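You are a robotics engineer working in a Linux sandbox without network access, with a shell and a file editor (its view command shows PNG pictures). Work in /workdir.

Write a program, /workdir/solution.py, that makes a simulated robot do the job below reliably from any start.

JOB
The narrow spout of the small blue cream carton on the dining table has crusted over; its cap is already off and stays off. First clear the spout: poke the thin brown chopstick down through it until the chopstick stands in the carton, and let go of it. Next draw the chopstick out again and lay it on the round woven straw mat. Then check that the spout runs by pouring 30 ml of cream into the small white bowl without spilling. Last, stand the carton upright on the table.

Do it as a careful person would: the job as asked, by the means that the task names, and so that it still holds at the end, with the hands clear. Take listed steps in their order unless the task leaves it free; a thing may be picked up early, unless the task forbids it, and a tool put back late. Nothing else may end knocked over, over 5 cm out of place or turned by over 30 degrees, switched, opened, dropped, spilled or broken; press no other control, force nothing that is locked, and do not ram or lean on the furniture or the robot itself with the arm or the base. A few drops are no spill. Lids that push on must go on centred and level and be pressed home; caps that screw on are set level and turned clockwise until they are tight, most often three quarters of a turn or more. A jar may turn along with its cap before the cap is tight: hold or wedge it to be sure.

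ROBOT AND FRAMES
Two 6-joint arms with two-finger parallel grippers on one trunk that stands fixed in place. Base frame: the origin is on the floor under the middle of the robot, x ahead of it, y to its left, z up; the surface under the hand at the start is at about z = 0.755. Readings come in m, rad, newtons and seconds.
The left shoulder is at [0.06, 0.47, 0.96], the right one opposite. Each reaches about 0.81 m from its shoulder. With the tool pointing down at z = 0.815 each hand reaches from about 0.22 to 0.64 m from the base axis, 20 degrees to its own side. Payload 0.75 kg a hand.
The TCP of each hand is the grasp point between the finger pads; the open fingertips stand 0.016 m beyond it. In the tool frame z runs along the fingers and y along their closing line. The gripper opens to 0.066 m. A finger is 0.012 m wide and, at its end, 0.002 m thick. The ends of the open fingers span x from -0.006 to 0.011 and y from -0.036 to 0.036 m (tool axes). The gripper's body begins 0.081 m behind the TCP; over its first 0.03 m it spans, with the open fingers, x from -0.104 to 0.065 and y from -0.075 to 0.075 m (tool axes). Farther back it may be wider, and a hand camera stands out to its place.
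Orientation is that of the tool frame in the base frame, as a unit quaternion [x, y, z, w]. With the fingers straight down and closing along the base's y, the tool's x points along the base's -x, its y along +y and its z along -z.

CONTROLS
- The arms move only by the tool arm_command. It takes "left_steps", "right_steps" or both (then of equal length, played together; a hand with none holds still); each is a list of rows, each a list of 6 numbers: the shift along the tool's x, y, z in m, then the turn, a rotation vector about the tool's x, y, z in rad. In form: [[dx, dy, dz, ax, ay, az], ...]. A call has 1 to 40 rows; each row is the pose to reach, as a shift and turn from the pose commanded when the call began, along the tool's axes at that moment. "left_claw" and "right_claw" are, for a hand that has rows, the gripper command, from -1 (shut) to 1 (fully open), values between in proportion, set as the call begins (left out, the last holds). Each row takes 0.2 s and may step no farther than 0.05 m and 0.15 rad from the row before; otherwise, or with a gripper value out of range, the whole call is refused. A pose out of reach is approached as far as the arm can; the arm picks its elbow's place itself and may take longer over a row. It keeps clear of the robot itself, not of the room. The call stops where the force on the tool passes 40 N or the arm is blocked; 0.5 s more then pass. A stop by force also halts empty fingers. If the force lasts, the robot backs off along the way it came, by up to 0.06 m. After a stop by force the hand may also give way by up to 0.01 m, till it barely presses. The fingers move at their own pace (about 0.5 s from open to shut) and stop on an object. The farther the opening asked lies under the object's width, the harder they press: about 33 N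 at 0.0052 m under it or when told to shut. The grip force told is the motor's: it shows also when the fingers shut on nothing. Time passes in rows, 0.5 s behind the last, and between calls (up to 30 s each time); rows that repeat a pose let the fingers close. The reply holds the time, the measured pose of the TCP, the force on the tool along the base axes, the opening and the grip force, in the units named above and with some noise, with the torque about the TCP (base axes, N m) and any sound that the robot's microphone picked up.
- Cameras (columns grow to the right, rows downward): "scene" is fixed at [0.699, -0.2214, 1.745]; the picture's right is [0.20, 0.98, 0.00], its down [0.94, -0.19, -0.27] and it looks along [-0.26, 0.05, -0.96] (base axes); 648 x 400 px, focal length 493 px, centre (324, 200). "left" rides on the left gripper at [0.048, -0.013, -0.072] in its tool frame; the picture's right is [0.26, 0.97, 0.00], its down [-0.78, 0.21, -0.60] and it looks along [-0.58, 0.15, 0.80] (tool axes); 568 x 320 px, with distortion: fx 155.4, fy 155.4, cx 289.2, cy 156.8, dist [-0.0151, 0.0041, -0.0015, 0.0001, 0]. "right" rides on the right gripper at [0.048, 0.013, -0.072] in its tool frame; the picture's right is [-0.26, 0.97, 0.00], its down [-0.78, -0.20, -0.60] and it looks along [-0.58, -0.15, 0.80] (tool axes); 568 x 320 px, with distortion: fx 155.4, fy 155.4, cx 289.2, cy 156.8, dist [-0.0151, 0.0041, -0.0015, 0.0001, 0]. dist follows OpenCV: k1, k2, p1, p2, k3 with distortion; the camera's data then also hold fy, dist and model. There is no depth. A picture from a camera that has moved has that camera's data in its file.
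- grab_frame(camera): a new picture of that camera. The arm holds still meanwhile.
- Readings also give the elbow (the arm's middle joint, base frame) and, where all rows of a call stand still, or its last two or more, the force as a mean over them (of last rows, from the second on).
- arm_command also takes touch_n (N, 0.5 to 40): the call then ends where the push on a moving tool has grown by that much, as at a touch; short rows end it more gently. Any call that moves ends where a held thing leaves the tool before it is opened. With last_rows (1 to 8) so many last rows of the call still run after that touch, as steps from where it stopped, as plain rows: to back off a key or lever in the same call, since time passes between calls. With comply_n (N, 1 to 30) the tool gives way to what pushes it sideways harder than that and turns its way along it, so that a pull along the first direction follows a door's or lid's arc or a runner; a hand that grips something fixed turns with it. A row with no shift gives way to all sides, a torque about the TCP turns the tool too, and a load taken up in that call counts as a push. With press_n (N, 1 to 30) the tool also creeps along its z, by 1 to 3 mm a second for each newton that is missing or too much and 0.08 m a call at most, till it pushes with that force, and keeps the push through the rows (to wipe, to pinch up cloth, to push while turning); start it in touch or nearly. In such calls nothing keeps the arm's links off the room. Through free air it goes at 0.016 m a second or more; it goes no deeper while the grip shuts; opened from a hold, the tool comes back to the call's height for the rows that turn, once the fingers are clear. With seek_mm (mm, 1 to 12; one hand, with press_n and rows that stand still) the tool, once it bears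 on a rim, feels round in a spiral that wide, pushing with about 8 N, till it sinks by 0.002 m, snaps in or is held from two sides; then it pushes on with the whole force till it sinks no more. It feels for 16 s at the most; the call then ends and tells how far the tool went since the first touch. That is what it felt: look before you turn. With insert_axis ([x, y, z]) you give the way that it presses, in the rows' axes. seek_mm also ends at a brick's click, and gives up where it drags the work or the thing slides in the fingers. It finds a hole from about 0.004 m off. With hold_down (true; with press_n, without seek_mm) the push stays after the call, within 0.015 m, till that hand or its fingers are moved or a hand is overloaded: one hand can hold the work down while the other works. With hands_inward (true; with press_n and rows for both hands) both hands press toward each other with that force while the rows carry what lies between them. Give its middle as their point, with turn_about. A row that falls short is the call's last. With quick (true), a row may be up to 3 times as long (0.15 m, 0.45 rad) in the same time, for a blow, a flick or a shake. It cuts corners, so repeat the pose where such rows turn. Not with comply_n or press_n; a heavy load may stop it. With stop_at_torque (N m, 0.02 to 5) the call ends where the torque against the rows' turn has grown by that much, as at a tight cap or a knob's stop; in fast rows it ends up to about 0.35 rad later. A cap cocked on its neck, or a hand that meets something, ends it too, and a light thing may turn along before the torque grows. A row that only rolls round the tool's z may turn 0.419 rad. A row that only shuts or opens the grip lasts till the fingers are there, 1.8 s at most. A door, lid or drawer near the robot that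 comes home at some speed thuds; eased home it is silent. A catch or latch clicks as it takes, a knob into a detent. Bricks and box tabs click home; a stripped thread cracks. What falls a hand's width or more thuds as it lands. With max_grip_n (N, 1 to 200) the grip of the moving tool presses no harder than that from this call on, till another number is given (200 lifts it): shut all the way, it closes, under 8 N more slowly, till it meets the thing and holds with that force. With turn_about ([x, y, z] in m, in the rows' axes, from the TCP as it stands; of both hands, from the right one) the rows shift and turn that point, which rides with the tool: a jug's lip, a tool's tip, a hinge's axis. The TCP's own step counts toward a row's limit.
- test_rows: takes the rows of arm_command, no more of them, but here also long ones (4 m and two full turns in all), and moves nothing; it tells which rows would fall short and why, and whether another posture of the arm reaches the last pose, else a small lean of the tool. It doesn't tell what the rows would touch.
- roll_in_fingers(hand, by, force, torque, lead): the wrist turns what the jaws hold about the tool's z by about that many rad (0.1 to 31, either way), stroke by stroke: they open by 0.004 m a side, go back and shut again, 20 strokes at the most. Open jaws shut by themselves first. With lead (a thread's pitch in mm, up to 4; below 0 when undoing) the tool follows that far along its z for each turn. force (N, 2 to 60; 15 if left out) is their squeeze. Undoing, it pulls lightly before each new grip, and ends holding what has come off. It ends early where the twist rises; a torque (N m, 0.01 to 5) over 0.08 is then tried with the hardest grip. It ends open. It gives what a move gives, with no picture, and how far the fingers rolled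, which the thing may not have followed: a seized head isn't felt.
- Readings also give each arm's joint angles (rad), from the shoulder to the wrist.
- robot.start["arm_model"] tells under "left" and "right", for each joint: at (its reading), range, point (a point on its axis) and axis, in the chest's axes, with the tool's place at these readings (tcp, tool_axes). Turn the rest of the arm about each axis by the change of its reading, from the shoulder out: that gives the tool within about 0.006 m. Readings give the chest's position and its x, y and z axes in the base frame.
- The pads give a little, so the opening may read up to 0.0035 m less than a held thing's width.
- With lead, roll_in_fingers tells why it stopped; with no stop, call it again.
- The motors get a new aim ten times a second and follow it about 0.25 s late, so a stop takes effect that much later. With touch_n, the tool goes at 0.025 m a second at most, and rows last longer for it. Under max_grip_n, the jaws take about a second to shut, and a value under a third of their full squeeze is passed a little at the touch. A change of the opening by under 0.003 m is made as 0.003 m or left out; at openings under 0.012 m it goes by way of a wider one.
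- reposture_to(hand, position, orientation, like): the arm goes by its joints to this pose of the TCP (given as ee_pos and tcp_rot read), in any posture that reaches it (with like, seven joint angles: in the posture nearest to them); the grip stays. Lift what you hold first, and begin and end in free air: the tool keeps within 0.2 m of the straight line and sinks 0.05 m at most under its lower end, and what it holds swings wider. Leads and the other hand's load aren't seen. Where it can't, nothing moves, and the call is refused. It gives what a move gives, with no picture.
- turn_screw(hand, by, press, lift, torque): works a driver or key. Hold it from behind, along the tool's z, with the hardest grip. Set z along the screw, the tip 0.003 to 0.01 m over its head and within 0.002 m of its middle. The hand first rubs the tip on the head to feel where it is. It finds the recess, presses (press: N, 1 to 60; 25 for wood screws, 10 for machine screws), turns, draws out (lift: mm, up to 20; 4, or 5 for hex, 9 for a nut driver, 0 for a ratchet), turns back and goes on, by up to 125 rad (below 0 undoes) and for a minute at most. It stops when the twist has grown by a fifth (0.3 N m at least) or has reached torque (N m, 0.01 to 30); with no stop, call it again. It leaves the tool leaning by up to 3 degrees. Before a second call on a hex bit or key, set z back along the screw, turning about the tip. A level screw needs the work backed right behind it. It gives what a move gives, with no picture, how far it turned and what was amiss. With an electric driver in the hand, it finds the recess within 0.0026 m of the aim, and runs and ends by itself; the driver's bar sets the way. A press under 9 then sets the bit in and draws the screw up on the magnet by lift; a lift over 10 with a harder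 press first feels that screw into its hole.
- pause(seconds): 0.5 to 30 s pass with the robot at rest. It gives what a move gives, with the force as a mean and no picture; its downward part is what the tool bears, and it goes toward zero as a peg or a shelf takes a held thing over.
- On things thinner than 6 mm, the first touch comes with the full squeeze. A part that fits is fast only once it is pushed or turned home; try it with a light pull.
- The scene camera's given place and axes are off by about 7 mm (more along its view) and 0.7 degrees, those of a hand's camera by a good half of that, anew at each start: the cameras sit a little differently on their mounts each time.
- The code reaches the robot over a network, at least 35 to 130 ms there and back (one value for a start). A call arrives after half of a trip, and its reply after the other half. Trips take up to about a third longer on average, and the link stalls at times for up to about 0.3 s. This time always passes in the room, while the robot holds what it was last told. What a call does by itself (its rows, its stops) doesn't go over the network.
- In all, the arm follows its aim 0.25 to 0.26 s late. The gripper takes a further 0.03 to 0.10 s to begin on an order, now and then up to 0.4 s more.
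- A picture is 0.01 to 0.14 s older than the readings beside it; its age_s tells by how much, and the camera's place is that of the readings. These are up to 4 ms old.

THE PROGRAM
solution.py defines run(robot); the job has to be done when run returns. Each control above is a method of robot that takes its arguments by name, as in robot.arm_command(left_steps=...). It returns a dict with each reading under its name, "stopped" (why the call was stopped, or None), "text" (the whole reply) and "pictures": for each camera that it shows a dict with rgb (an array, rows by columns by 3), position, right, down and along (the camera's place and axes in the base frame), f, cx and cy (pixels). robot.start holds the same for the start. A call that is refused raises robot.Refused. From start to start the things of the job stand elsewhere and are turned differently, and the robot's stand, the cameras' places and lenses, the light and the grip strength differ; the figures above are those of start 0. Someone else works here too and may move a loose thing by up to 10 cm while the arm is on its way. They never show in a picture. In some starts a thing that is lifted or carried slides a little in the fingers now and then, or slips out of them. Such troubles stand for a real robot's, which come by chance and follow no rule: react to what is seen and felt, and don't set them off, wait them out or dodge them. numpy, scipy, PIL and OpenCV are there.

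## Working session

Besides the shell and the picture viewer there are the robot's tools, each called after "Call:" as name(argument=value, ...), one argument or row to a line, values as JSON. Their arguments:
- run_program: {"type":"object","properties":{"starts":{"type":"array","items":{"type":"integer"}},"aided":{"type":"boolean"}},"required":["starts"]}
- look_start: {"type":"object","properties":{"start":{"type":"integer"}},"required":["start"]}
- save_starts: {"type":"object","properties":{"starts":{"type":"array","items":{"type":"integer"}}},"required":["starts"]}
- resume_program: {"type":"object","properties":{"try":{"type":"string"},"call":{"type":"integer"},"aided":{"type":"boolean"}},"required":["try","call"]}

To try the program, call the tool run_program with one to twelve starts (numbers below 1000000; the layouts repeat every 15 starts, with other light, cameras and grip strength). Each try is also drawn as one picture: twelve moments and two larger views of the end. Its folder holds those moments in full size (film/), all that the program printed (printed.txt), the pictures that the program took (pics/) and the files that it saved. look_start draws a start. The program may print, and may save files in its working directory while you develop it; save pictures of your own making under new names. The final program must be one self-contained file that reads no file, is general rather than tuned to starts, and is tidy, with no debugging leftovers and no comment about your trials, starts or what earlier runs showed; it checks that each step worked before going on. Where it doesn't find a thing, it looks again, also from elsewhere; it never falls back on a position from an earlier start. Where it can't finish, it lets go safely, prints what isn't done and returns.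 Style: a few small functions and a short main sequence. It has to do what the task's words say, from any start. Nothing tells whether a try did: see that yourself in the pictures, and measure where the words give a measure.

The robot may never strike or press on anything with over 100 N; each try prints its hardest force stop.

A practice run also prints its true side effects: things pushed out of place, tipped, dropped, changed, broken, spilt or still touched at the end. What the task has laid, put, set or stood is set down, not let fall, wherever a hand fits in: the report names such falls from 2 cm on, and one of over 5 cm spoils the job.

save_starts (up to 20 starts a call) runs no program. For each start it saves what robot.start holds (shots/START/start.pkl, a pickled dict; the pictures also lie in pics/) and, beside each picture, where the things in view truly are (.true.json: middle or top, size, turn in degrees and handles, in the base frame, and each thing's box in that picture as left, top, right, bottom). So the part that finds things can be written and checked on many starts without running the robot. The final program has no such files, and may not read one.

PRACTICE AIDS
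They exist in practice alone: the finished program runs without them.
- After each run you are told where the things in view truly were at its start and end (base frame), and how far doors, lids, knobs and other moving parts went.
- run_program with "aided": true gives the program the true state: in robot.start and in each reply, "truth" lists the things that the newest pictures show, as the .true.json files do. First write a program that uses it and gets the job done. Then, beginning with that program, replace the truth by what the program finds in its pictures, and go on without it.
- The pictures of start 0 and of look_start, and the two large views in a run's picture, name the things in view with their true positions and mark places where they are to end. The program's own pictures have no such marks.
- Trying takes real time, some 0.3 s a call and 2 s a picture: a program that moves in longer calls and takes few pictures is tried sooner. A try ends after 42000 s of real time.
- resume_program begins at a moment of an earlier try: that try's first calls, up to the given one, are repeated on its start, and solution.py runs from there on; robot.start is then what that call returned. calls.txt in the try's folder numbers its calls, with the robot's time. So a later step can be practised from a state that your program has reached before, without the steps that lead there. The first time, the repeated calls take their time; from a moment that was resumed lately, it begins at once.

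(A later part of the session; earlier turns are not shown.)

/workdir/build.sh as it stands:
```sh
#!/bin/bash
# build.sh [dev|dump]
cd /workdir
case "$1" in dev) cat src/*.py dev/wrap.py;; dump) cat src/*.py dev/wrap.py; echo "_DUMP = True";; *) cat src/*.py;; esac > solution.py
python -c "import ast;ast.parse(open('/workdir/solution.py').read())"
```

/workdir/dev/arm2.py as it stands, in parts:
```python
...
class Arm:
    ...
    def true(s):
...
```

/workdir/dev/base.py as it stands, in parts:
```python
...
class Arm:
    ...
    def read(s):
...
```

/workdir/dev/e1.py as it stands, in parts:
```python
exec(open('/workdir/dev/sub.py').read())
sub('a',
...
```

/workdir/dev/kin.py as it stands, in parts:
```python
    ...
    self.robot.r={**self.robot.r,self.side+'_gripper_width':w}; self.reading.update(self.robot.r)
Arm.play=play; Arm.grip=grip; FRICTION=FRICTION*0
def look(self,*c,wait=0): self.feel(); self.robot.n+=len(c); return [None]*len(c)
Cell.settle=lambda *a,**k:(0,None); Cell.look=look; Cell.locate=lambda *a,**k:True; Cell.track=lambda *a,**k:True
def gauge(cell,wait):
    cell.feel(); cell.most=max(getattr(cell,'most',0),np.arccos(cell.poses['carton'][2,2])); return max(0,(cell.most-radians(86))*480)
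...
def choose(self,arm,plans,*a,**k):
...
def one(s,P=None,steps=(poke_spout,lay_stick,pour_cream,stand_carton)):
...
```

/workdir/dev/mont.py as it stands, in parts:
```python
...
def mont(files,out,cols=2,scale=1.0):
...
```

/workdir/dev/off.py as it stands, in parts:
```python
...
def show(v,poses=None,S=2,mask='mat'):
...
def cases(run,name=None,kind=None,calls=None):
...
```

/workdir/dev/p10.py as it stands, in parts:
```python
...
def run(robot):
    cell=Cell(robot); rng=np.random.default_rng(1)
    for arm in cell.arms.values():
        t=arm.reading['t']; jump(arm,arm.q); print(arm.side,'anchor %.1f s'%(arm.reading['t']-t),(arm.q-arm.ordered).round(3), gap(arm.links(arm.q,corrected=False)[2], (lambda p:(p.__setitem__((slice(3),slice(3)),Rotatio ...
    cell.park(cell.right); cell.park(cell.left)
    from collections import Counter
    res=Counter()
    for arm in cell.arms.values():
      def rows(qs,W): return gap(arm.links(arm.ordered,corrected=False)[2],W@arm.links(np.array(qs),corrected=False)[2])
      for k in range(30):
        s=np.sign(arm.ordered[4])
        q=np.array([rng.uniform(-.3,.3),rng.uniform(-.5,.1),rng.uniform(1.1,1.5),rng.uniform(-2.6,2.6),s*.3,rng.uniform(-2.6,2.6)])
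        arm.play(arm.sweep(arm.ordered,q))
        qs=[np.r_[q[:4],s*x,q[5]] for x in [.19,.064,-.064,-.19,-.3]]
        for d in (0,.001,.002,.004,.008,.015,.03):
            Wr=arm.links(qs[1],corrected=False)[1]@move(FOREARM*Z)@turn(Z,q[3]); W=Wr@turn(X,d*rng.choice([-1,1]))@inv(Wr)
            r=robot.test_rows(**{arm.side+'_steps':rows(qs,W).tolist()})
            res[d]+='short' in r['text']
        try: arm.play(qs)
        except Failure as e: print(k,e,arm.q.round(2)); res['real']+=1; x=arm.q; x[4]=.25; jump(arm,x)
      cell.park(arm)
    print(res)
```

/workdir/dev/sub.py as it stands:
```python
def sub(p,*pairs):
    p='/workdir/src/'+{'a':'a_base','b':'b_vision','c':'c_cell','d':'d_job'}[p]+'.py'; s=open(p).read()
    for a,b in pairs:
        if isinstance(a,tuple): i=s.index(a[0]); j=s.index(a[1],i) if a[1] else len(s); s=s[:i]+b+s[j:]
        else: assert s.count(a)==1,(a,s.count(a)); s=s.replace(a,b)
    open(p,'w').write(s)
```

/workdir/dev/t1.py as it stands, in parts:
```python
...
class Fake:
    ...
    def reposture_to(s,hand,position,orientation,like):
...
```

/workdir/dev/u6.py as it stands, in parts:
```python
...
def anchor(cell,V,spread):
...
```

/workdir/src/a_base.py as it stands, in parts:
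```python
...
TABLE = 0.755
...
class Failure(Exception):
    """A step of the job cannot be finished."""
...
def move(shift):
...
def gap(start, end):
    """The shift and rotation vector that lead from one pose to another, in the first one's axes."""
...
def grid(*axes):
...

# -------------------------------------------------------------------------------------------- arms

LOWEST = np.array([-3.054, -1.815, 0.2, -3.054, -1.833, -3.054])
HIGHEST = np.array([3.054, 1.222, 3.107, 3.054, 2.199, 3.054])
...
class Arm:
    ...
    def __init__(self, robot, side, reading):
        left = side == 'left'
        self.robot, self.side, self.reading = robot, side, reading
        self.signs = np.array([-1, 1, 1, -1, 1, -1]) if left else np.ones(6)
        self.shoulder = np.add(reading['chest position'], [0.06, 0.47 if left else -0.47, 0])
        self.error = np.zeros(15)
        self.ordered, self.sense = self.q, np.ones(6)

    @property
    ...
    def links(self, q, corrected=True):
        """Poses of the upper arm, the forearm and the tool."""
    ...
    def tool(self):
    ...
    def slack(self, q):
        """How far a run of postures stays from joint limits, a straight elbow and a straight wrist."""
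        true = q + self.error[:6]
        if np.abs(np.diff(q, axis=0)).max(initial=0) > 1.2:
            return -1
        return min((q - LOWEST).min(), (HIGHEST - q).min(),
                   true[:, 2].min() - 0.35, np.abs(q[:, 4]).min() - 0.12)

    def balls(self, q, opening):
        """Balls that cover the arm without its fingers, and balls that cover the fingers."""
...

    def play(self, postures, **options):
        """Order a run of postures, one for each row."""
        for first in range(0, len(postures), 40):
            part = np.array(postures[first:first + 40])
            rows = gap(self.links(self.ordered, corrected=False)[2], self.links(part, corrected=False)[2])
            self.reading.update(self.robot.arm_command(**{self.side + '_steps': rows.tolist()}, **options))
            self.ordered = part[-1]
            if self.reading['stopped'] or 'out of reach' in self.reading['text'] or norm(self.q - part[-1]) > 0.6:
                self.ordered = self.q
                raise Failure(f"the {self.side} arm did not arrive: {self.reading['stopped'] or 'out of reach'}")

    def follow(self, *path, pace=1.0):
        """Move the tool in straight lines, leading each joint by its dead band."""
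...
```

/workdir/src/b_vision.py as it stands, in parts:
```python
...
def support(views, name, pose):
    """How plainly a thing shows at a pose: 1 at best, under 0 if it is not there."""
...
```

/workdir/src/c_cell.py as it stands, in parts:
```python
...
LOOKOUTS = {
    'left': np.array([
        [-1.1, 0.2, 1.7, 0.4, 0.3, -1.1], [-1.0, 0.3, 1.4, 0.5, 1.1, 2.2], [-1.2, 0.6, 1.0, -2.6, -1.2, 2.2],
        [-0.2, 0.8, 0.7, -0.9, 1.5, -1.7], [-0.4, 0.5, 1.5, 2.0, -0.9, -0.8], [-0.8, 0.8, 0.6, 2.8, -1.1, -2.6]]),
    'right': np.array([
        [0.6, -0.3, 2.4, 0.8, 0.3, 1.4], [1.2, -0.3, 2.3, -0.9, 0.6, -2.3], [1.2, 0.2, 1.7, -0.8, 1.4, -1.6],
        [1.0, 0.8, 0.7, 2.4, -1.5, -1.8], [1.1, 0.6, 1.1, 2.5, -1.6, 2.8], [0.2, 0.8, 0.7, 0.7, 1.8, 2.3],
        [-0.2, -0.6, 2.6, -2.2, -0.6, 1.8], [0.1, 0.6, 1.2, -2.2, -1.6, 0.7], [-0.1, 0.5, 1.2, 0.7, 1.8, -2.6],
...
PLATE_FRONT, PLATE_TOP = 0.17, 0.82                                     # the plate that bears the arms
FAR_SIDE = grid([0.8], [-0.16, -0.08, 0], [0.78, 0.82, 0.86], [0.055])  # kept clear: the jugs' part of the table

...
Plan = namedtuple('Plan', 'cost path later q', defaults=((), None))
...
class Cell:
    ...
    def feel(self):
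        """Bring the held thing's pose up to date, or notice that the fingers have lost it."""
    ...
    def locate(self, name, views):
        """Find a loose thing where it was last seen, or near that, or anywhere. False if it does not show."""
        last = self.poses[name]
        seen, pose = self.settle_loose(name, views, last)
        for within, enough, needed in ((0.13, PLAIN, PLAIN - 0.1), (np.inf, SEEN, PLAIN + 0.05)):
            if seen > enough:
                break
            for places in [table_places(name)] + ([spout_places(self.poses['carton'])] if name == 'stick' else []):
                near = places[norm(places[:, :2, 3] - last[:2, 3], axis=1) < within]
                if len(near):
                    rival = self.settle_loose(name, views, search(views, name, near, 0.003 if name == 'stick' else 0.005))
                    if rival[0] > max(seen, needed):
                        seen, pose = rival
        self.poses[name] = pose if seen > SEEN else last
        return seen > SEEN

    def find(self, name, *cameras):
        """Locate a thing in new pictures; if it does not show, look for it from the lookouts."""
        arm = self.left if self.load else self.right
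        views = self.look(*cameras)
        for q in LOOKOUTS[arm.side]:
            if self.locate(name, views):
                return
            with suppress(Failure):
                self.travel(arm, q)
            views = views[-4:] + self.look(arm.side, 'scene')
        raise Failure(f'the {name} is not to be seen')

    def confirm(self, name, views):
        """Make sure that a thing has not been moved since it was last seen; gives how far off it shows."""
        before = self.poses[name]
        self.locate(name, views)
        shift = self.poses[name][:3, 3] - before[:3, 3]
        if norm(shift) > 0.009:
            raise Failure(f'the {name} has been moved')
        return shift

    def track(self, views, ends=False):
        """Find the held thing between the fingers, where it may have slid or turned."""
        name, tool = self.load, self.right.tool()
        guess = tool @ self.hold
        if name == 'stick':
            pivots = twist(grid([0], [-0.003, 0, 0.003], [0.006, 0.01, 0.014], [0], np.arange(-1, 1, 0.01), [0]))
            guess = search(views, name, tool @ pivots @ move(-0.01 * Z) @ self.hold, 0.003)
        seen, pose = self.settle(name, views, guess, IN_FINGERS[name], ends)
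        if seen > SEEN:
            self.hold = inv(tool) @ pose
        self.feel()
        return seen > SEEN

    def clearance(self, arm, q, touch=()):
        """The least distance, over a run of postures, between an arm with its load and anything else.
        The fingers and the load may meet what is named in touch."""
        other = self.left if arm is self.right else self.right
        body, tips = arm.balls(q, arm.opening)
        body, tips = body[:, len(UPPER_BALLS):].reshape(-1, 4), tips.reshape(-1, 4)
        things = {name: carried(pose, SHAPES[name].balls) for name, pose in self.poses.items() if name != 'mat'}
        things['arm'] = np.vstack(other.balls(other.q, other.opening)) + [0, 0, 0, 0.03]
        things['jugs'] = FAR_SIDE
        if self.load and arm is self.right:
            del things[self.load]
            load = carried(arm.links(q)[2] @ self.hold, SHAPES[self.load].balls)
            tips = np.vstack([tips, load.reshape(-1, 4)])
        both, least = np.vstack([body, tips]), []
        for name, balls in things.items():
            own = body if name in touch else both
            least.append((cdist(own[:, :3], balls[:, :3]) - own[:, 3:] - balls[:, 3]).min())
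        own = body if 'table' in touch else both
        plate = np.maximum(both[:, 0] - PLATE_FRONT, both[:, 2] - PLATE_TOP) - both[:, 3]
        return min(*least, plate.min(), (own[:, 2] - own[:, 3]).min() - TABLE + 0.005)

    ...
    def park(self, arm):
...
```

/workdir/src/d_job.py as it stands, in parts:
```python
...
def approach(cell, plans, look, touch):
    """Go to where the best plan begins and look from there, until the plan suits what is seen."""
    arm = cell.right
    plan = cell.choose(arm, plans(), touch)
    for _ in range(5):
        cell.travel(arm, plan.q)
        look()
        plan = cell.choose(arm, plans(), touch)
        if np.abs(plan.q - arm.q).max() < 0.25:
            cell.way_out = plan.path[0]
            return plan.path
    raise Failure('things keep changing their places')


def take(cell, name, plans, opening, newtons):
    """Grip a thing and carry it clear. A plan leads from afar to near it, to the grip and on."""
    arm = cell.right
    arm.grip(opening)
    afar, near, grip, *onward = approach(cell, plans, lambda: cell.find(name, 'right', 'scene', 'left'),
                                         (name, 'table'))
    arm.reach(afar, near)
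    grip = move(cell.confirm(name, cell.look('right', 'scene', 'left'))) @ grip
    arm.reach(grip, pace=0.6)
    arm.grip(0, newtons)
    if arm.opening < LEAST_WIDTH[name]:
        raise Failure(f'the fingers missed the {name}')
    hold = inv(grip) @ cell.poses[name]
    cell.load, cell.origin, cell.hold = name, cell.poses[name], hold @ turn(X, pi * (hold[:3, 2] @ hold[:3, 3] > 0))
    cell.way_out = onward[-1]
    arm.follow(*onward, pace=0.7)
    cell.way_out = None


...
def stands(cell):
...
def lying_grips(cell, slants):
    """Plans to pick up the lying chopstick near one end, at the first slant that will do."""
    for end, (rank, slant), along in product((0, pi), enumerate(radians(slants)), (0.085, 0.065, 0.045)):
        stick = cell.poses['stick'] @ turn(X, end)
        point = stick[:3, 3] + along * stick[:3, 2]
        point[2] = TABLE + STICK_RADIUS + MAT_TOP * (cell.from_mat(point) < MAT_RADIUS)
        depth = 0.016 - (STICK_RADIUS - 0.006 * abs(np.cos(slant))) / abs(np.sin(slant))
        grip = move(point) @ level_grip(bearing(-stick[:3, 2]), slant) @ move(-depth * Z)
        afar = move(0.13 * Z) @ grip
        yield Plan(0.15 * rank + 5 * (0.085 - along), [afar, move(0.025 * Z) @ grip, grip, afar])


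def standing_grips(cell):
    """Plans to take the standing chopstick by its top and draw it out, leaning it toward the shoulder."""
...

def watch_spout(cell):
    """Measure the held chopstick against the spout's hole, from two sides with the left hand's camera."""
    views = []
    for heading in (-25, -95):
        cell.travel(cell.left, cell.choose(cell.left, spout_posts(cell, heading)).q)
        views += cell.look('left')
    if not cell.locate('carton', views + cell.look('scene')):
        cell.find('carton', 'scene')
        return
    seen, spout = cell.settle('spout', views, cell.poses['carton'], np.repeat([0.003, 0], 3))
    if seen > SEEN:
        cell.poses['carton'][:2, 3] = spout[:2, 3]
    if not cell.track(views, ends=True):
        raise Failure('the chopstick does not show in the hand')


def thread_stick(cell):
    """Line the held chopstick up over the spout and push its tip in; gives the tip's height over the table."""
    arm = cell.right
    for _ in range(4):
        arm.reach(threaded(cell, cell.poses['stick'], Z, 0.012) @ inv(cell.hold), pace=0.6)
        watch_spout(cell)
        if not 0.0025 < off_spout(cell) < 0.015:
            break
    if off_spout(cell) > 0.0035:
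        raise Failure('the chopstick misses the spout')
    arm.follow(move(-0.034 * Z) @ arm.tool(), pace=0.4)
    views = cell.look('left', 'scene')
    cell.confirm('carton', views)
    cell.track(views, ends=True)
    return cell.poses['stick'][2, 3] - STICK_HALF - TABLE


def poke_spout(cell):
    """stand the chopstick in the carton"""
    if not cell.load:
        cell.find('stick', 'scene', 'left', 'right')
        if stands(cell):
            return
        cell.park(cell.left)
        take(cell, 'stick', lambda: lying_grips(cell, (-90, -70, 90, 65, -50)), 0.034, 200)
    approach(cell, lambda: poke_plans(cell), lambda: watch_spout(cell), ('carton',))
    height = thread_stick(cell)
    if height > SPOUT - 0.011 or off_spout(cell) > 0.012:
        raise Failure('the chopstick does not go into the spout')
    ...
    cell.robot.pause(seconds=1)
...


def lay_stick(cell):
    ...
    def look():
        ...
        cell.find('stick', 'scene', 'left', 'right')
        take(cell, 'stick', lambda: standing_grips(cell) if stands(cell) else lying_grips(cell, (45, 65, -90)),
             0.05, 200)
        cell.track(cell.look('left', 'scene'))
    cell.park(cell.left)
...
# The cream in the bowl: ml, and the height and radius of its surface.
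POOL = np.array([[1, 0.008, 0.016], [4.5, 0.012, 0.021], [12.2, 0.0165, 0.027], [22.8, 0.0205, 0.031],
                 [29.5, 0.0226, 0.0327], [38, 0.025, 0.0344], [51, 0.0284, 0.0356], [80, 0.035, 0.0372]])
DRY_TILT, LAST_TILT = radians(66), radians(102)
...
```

```bash
cd /workdir && export OMP_NUM_THREADS=1 OPENBLAS_NUM_THREADS=1
cat > dev/e2.py <<'E'
exec(open('/workdir/dev/sub.py').read())
sub('a',
("        self.ordered, self.sense = self.q, np.ones(6)\n", "        self.ordered, self.sense, self.anchored = self.q, np.ones(6), False\n"),
("true[:, 2].min() - 0.35,", "(true[:, 2].min() - 0.45) / 3,"),
("    def play(self, postures", '''    def anchor(self):
        """Order the present posture outright, the wrist not straight. Rows count from the ordered pose,
        and they lead over the straight wrist only if that is known exactly."""
        q = self.q
        q[4] = np.copysign(max(abs(q[4]), 0.19), q[4])
        pose = self.links(q, corrected=False)[2]
        with suppress(self.robot.Refused):
            self.reading.update(self.robot.reposture_to(
                hand=self.side, position=pose[:3, 3].tolist(), like=np.insert(q * self.signs, 2, 0).tolist(),
                orientation=Rotation.from_matrix(pose[:3, :3]).as_quat().tolist()))
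            self.ordered, self.anchored = q, True

    def play(self, postures'''),
("                self.ordered = self.q\n", "                self.ordered, self.anchored = self.q, False\n"))
sub('c',
("[-0.2, 0.8, 0.7, -0.9, 1.5, -1.7]","[-0.2, 0.65, 0.9, -0.9, 1.5, -1.7]"),
("[-0.8, 0.8, 0.6, 2.8, -1.1, -2.6]","[-0.8, 0.6, 0.9, 2.8, -1.1, -2.6]"),
("[1.0, 0.8, 0.7, 2.4, -1.5, -1.8]","[1.0, 0.65, 0.9, 2.4, -1.5, -1.8]"),
("[0.2, 0.8, 0.7, 0.7, 1.8, 2.3]","[0.2, 0.65, 0.9, 0.7, 1.8, 2.3]"),
("if rival[0] > max(seen, needed):", "if rival[0] > max(seen + 0.1, needed):"),
('''        for q in LOOKOUTS[arm.side]:
            if self.locate(name, views):''','''        for other in sorted({'carton', 'bowl'} - {name, self.load}):
            if support(views, other, self.poses[other]) < -0.1:
                self.locate(other, views)
        for q in LOOKOUTS[arm.side]:
            if self.locate(name, views):'''),
(('    def confirm(','    def track('),'''    def confirm(self, name, views):
        """Make sure that a thing has not been moved since it was last seen, or only a little lengthwise."""
        before = self.poses[name]
        self.locate(name, views)
        if norm(gap(before, self.poses[name])[:3] * [1, 1, 0.25]) > 0.005:
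            raise Failure(f'the {name} has been moved')
        self.poses[name] = before

'''),
("        things['jugs'] = FAR_SIDE\n",""),
("        both, least = np.vstack([body, tips]), []\n        for name, balls in things.items():\n            own = body if name in touch else both\n            least.append((cdist(own[:, :3], balls[:, :3]) - own[:, 3:] - balls[:, 3]).min())\n",
 "        both = np.vstack([body, tips])\n        least = [apart(body if name in touch else both, balls) for name, balls in things.items()]\n"),
("        return min(*least, plate.min(), (own[:, 2] - own[:, 3]).min() - TABLE + 0.005)",
 "        return min(*least, plate.min(), (own[:, 2] - own[:, 3]).min() - TABLE + 0.005, max(apart(both, FAR_SIDE), 0.006))"),
("# kept clear: the jugs' part of the table","# shunned: the jugs' part of the table"),
("        self.feel()\n        start = arm.ordered\n","        if not arm.anchored:\n            arm.anchor()\n        self.feel()\n        start = arm.ordered\n"))
sub('a',
("\n\n# -------------------------------------------------------------------------------------------- arms",
'''

def apart(first, second):
    """The least distance between two sets of balls."""
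    return (cdist(first[:, :3], second[:, :3]) - first[:, 3:] - second[:, 3]).min()


# -------------------------------------------------------------------------------------------- arms'''))
sub('d',
("    grip = move(cell.confirm(name, cell.look('right', 'scene', 'left'))) @ grip\n","    cell.confirm(name, cell.look('right', 'scene', 'left'))\n"),
("""        afar = move(0.13 * Z) @ grip
        yield Plan(0.15 * rank + 5 * (0.085 - along), [afar, move(0.025 * Z) @ grip, grip, afar])
""","""        yield Plan(0.15 * rank + 5 * (0.085 - along), move(np.outer([0.13, 0.025, 0, 0.018], Z)) @ grip)


def inward_plans(cell):
    \"\"\"Plans to carry the held chopstick away from the table's edge, low over the table, and to raise it there.\"\"\"
    here, depth = cell.right.tool(), cell.poses['stick'][0, 3]
    for shift in grid(np.arange(0, 0.13, 0.03), np.arange(-0.08, 0.09, 0.04), [0]):
        yield Plan(4 * max(0, 0.56 - depth - shift[0]) + norm(shift), move([0 * Z, shift, shift + 0.11 * Z]) @ here)


def pick_stick(cell, slants):
    cell.park(cell.left)
    take(cell, 'stick', lambda: lying_grips(cell, slants), 0.034, 200)
    cell.right.follow(*cell.choose(cell.right, inward_plans(cell), ('table',), [cell.right.flip]).path[1:], pace=0.7)
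"""),
("""    views = cell.look('left', 'scene')
    cell.confirm('carton', views)
    cell.track(views, ends=True)
""","    watch_spout(cell)\n"),
("""        cell.park(cell.left)
        take(cell, 'stick', lambda: lying_grips(cell, (-90, -70, 90, 65, -50)), 0.034, 200)
""","        pick_stick(cell, (-90, -70, 90, 65, -50))\n"),
("""        take(cell, 'stick', lambda: standing_grips(cell) if stands(cell) else lying_grips(cell, (45, 65, -90)),
             0.05, 200)
""","""        if stands(cell):
            take(cell, 'stick', lambda: standing_grips(cell), 0.05, 200)
        else:
            pick_stick(cell, (45, 65, -90))
"""),
("    for _ in range(5):\n        try:","    for _ in range(8):\n        try:"))
E
python dev/e2.py && sed -i 's/^Arm.play=play;/Arm.anchor=lambda s:None; support=lambda *a:1; Arm.play=play;/' dev/kin.py && timeout 560 python dev/kin.py
```

```text
0 FAIL poke_spout ['pick_stick', 'choose'] the right arm has no room for its next move t 118 n 53 cpu 0.8 r0.00 r0.00
1 ok t 248 n 170 cpu 2.1 r0.00 r0.00 r0.19 r0.02 l0.18 l0.51 r0.02 l0.10 l0.51 l0.10 l0.51 r0.20 r0.20 r0.00 r0.00 r0.10 r0.10 r0.30 r0.10 r0.15 r0.00
2 ok t 265 n 170 cpu 2.1 r0.00 r0.00 r0.26 r0.02 l0.07 l0.00 r0.02 l0.07 l0.00 l0.07 l0.00 r0.03 r0.03 r0.04 r0.04 r0.10 r0.10 r0.30 r0.10 r0.15 r0.00
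3 ok t 273 n 170 cpu 2.0 r0.00 r0.00 r0.27 r0.02 l0.00 l0.00 r0.02 l0.00 l0.00 l0.00 l0.00 r0.03 r0.03 r0.00 r0.00 r0.05 r0.05 r0.07 r0.05 r0.07 r0.00
4 ok t 247 n 170 cpu 2.3 r0.00 r0.00 r0.13 r0.02 l0.51 l0.83 r0.02 l0.51 l0.83 l0.51 l0.83 r0.03 r0.03 r0.00 r0.00 r0.10 r0.10 r0.10 r0.10 r0.00 r0.00
5 ok t 253 n 170 cpu 2.2 r0.00 r0.00 r0.27 r0.15 l0.26 l0.59 r0.15 l0.26 l0.58 l0.26 l0.58 r0.03 r0.03 r0.00 r0.00 r0.05 r0.05 r0.25 r0.05 r0.15 r0.00
6 ok t 259 n 170 cpu 2.1 r0.00 r0.00 r0.61 r0.02 l0.39 l0.46 r0.02 l0.39 l0.46 l0.39 l0.46 r0.03 r0.03 r0.00 r0.00 r0.05 r0.05 r0.05 r0.05 r0.00 r0.00
7 ok t 270 n 170 cpu 2.2 r0.00 r0.00 r0.29 r0.02 l0.00 l0.00 r0.02 l0.00 l0.00 l0.00 l0.00 r0.03 r0.03 r0.25 r0.25 r0.07 r0.07 r0.28 r0.07 r0.15 r0.00
8 ok t 269 n 170 cpu 2.0 r0.00 r0.00 r0.69 r0.02 l0.00 l0.07 r0.02 l0.00 l0.07 l0.00 l0.07 r0.03 r0.03 r0.00 r0.00 r0.05 r0.05 r0.05 r0.05 r0.03 r0.00
9 ok t 247 n 170 cpu 2.0 r0.00 r0.00 r0.50 r0.02 l0.30 l0.46 r0.02 l0.34 l0.46 l0.34 l0.46 r0.03 r0.03 r0.00 r0.00 r0.05 r0.05 r0.25 r0.05 r0.12 r0.00
10 ok t 255 n 170 cpu 2.2 r0.00 r0.00 r0.74 r0.02 l0.34 l0.34 r0.02 l0.34 l0.34 l0.34 l0.34 r0.03 r0.03 r0.00 r0.00 r0.05 r0.05 r0.25 r0.05 r0.15 r0.00
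11 ok t 251 n 170 cpu 2.1 r0.00 r0.00 r0.79 r0.02 l0.16 l0.34 r0.02 l0.18 l0.35 l0.18 l0.35 r0.03 r0.03 r0.04 r0.04 r0.05 r0.05 r0.25 r0.05 r0.08 r0.00
12 ok t 247 n 170 cpu 2.3 r0.00 r0.00 r0.45 r0.02 l0.51 l0.63 r0.02 l0.51 l0.58 l0.51 l0.58 r0.03 r0.03 r0.04 r0.04 r0.11 r0.11 r0.08 r0.11 r0.02 r0.00
13 ok t 253 n 170 cpu 2.3 r0.00 r0.00 r0.15 r0.02 l0.10 l0.41 r0.02 l0.10 l0.43 l0.10 l0.43 r0.03 r0.03 r0.26 r0.26 r0.11 r0.11 r0.31 r0.11 r0.15 r0.00
14 ok t 259 n 170 cpu 2.2 r0.00 r0.00 r0.25 r0.02 l0.26 l0.46 r0.02 l0.26 l0.46 l0.26 l0.46 r0.03 r0.03 r0.02 r0.02 r0.05 r0.05 r0.25 r0.05 r0.05 r0.00
```

```bash
cd /workdir && export OMP_NUM_THREADS=1 OPENBLAS_NUM_THREADS=1; cat > dev/e3.py <<'E'
exec(open('/workdir/dev/sub.py').read())
sub('d',
(("    for shift in grid(np.arange(0, 0.13","def pick_stick"),"""    yield Plan(2, [move(0.13 * Z) @ here])
    for shift in grid(np.arange(0, 0.13, 0.02), np.arange(-0.12, 0.13, 0.04), [0]):
        yield Plan(4 * max(0, 0.56 - depth - shift[0]) + norm(shift), move([0.2 * shift, shift, shift + 0.11 * Z]) @ here)


"""),
("[cell.right.flip]).path[1:], pace=0.7)","[cell.right.flip]).path, pace=0.7)"))
E
python dev/e3.py; cat > dev/k6.py <<'E'
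exec(open('/workdir/dev/kin.py').read().split("if __name__")[0])
TX=[.6,.55,.55,.55,.6,.55,.55,.55,.55,.55,.5,.55,.6,.65,.6]
for s in range(15):
    def st(cell):
        a=cell.poses['stick'][:2,3].copy(); pick_stick(cell,(-90,-70,90,65,-50)); cell.feel(); b=cell.poses['stick'][:2,3]
        print(s,'from edge %.0f -> %.0f'%((a[0]-TX[s]+.2)*1e3,(b[0]-TX[s]+.2)*1e3),(b-a)*1e3,cell.right.tool()[:2,3],end=' ')
    print(one(s,None,(st,))[::2])
E
python dev/k6.py
```

```text
0 from edge 33 -> 153 [120. -80.] [ 0.5  -0.44] ('ok', 'r0.00 r0.00 r0.17')
1 from edge 73 -> 193 [120. -40.] [ 0.54 -0.19] ('ok', 'r0.00 r0.00 r0.19')
2 from edge 86 -> 186 [100.  80.] [ 0.52 -0.34] ('ok', 'r0.00 r0.00 r0.22')
3 from edge 76 -> 156 [80. 40.] [ 0.54 -0.2 ] ('ok', 'r0.00 r0.00 r0.31')
4 from edge 44 -> 164 [120. -40.] [ 0.48 -0.22] ('ok', 'r0.00 r0.00 r0.13')
5 from edge 76 -> 156 [80.  0.] [ 0.59 -0.34] ('ok', 'r0.00 r0.00 r0.30')
6 from edge 12 -> 112 [ 100. -120.] [ 0.45 -0.51] ('ok', 'r0.00 r0.00 r0.55')
7 from edge 95 -> 155 [ 60. -40.] [ 0.59 -0.3 ] ('ok', 'r0.00 r0.00 r0.29')
8 from edge 48 -> 48 [-0. 40.] [ 0.39 -0.27] ('ok', 'r0.00 r0.00 r0.69')
9 from edge 26 -> 126 [100.  80.] [ 0.42 -0.19] ('ok', 'r0.00 r0.00 r0.46')
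10 from edge 41 -> 101 [ 60. -80.] [ 0.37 -0.36] ('ok', 'r0.00 r0.00 r0.74')
11 from edge 13 -> 13 [0. 0.] [ 0.4  -0.19] ('ok', 'r0.00 r0.00 r0.79')
12 from edge 25 -> 45 [20.  0.] [ 0.47 -0.11] ('ok', 'r0.00 r0.00 r0.48')
13 from edge 12 -> 92 [ 80. -40.] [ 0.58 -0.29] ('ok', 'r0.00 r0.00 r0.16')
14 from edge 80 -> 100 [20.  0.] [ 0.5 -0.4] ('ok', 'r0.00 r0.00 r0.26')
```

```bash
cd /workdir && export OMP_NUM_THREADS=1 OPENBLAS_NUM_THREADS=1; cat > dev/e4.py <<'E'
exec(open('/workdir/dev/sub.py').read())
sub('d',
("[0.13, 0.025, 0, 0.018]","[0.13, 0.025, 0, 0.023]"),
("inward_plans(cell), ('table',),","inward_plans(cell), ('table', 'cap'),"),
("Plan(4 * max(0, 0.56 - depth","Plan(6 * max(0, 0.54 - depth"))
E
python dev/e4.py; python dev/k6.py
```

```text
0 from edge 33 -> 133 [100. -80.] [ 0.48 -0.44] ('ok', 'r0.00 r0.00 r0.17')
1 from edge 73 -> 193 [120. -80.] [ 0.54 -0.23] ('ok', 'r0.00 r0.00 r0.14')
2 from edge 86 -> 186 [100.  40.] [ 0.52 -0.38] ('ok', 'r0.00 r0.00 r0.13')
3 from edge 76 -> 176 [100.   0.] [ 0.56 -0.24] ('ok', 'r0.00 r0.00 r0.18')
4 from edge 44 -> 144 [100.   0.] [ 0.46 -0.18] ('ok', 'r0.00 r0.00 r0.10')
5 from edge 76 -> 176 [ 100. -120.] [ 0.61 -0.46] ('ok', 'r0.00 r0.00 r0.24')
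6 from edge 12 -> 132 [ 120. -120.] [ 0.47 -0.51] ('ok', 'r0.00 r0.00 r0.52')
7 from edge 95 -> 155 [ 60. -40.] [ 0.59 -0.3 ] ('ok', 'r0.00 r0.00 r0.28')
8 from edge 48 -> 48 [-0. 40.] [ 0.39 -0.27] ('ok', 'r0.00 r0.00 r0.89')
9 from edge 26 -> 146 [120.  -0.] [ 0.44 -0.27] ('ok', 'r0.00 r0.00 r0.38')
10 from edge 41 -> 161 [120. -80.] [ 0.43 -0.36] ('ok', 'r0.00 r0.00 r0.62')
11 from edge 13 -> 53 [  40. -120.] [ 0.44 -0.31] ('ok', 'r0.00 r0.00 r0.95')
12 from edge 25 -> 45 [20.  0.] [ 0.47 -0.11] ('ok', 'r0.00 r0.00 r0.59')
13 from edge 12 -> 92 [ 80. -40.] [ 0.58 -0.29] ('ok', 'r0.00 r0.00 r0.09')
14 from edge 80 -> 140 [ 60. -40.] [ 0.54 -0.44] ('ok', 'r0.00 r0.00 r0.07')
```

```bash
cd /workdir && export OMP_NUM_THREADS=1; for s in 32 33 34 35 36 37 39 40; do echo "start $s: $(grep ' tip ' runs/021_start$s/verbose.txt | awk '$8>0{printf "%s/%s:%s ", $4,$6,$8}')"; echo "    low carton support: $(awk '/take carton/{f=1} f&&/settle carton/&&$4<0.36{n++} END{print n+0}' runs/021_start$s/verbose.txt)"; done; cat > dev/v6.py <<'E'
from off import *
ims=[]
for run,calls in (('019_start1',(225,284)),('019_start0',(227,282))):
    for c,cell,V in cases('/workdir/runs/'+run,'carton','track',calls):
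        v=V[0]; cell.track(V); im=show(v,{'carton':cell.poses['carton'],'bowl':cell.poses['bowl']},1,'carton'); ims.append(cv2.resize(im,None,fx=1.2,fy=1.2))
mont(ims,'/workdir/m.png',2)
E
cd dev; python v6.py
```

```text
start 32: 88.5/88.2:4.8 88.5/88.4:6.5 88.5/88.5:7.8 88.5/88.6:10.0 81.5/81.4:15.8 90.0/90.2:24.2 83.0/83.0:22.8 90.7/90.5:30.2 83.7/83.9:28.8 66.0/66.1:29.0 
    low carton support: 29
start 33: 85.5/85.6:2.0 90.0/90.5:10.8 90.0/90.0:16.0 90.0/90.0:17.0 90.0/90.0:18.0 83.0/82.9:29.0 66.0/65.9:26.8 
    low carton support: 22
start 34: 87.0/87.0:6.0 87.0/87.2:7.0 87.0/87.1:9.0 80.0/80.2:16.2 88.4/88.1:21.2 81.4/81.6:18.8 89.6/89.3:28.8 82.6/82.9:26.5 90.0/89.5:31.8 83.0/83.3:30.5 66.0/66.1:31.2 
    low carton support: 0
start 35: 88.5/89.0:10.2 88.5/88.9:10.8 88.5/88.4:11.2 88.5/88.3:11.5 81.5/81.6:21.0 89.4/89.1:26.0 82.4/82.7:23.2 90.1/89.7:29.5 83.1/83.4:24.2 90.5/90.3:34.0 83.5/83.8:30.5 66.0/65.5:28.0 
    low carton support: 0
start 36: 88.5/88.6:4.8 88.5/88.5:7.0 88.5/88.5:9.2 88.5/88.5:10.2 81.5/81.5:18.2 89.7/89.5:25.5 82.7/82.7:21.8 90.5/91.0:30.2 83.5/83.2:29.8 66.0/65.7:29.5 
    low carton support: 9
start 37: 87.0/86.4:2.0 88.5/88.8:8.0 88.5/88.8:10.8 88.5/88.6:11.0 88.5/88.3:13.8 81.5/81.4:23.2 89.2/88.9:25.8 82.2/82.2:24.2 89.8/89.8:29.8 82.8/82.9:27.8 90.0/89.7:26.2 83.0/83.4:30.8 66.0/65.7:30.8 
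    low carton support: 0
start 39: 88.5/88.9:2.0 90.0/89.6:4.8 90.0/90.2:7.5 90.0/90.0:9.5 90.0/89.9:10.2 83.0/82.9:19.0 91.1/91.0:24.2 84.1/84.2:22.5 91.9/92.1:31.5 84.9/84.6:30.2 66.0/65.9:29.8 
    low carton support: 4
start 40: 87.0/87.2:2.0 90.0/89.8:7.2 90.0/90.0:9.5 90.0/90.1:10.8 90.0/90.3:14.0 83.0/82.7:23.5 90.7/90.5:27.0 83.7/84.3:24.5 91.3/90.5:28.8 84.3/84.5:25.5 91.7/91.4:31.0 84.7/85.3:29.5 66.0/65.9:28.5 
    low carton support: 2
```

View /workdir/m.png

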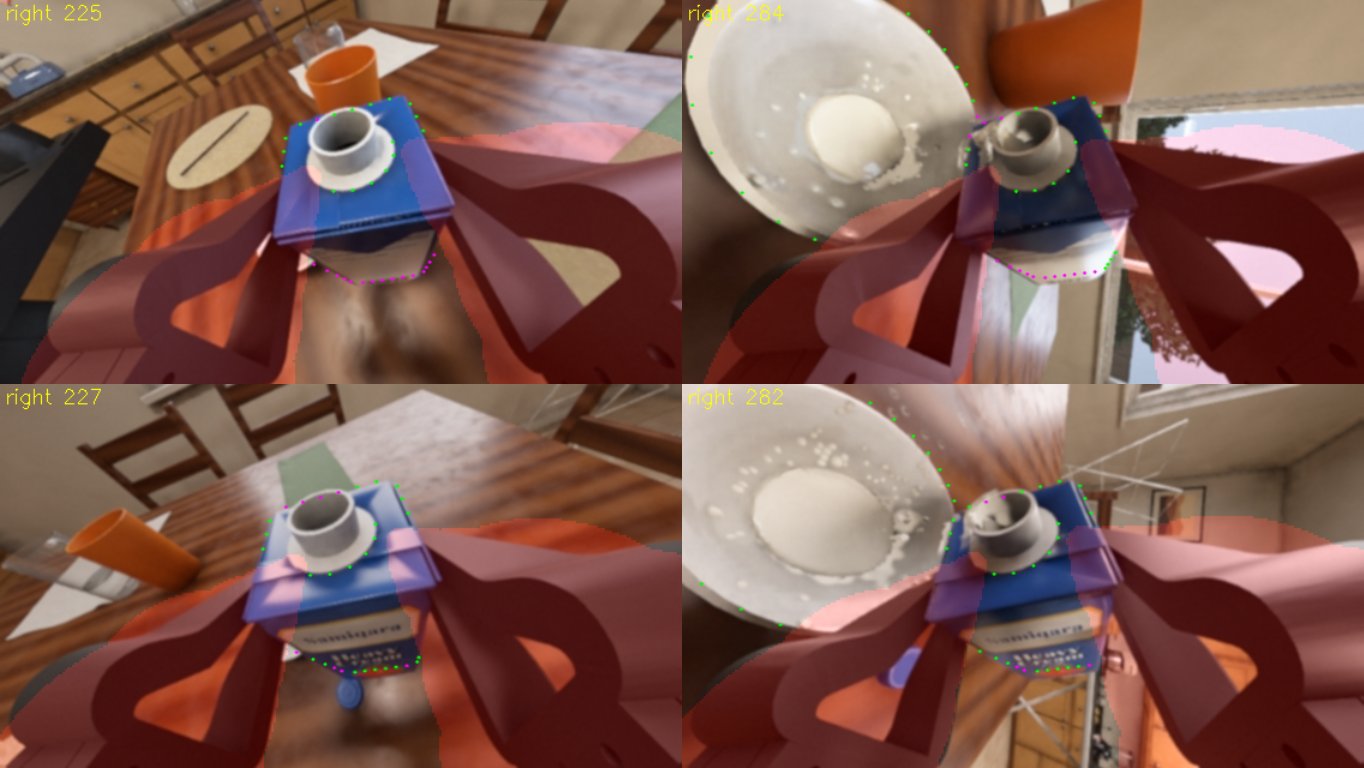

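```bash
cd /workdir && export OMP_NUM_THREADS=1; python - <<'E'
exec(open('/workdir/dev/sub.py').read())
sub('d',("""[12.2, 0.0165, 0.027], [22.8, 0.0205, 0.031],
                 [29.5, 0.0226, 0.0327], [38, 0.025, 0.0344]""","""[12.7, 0.0165, 0.027], [23.6, 0.0205, 0.031],
                 [30.5, 0.0226, 0.0327], [39, 0.025, 0.0344]"""))
E
cp -r src dev/src023; ./build.sh dev
```

```text
(no output)
```

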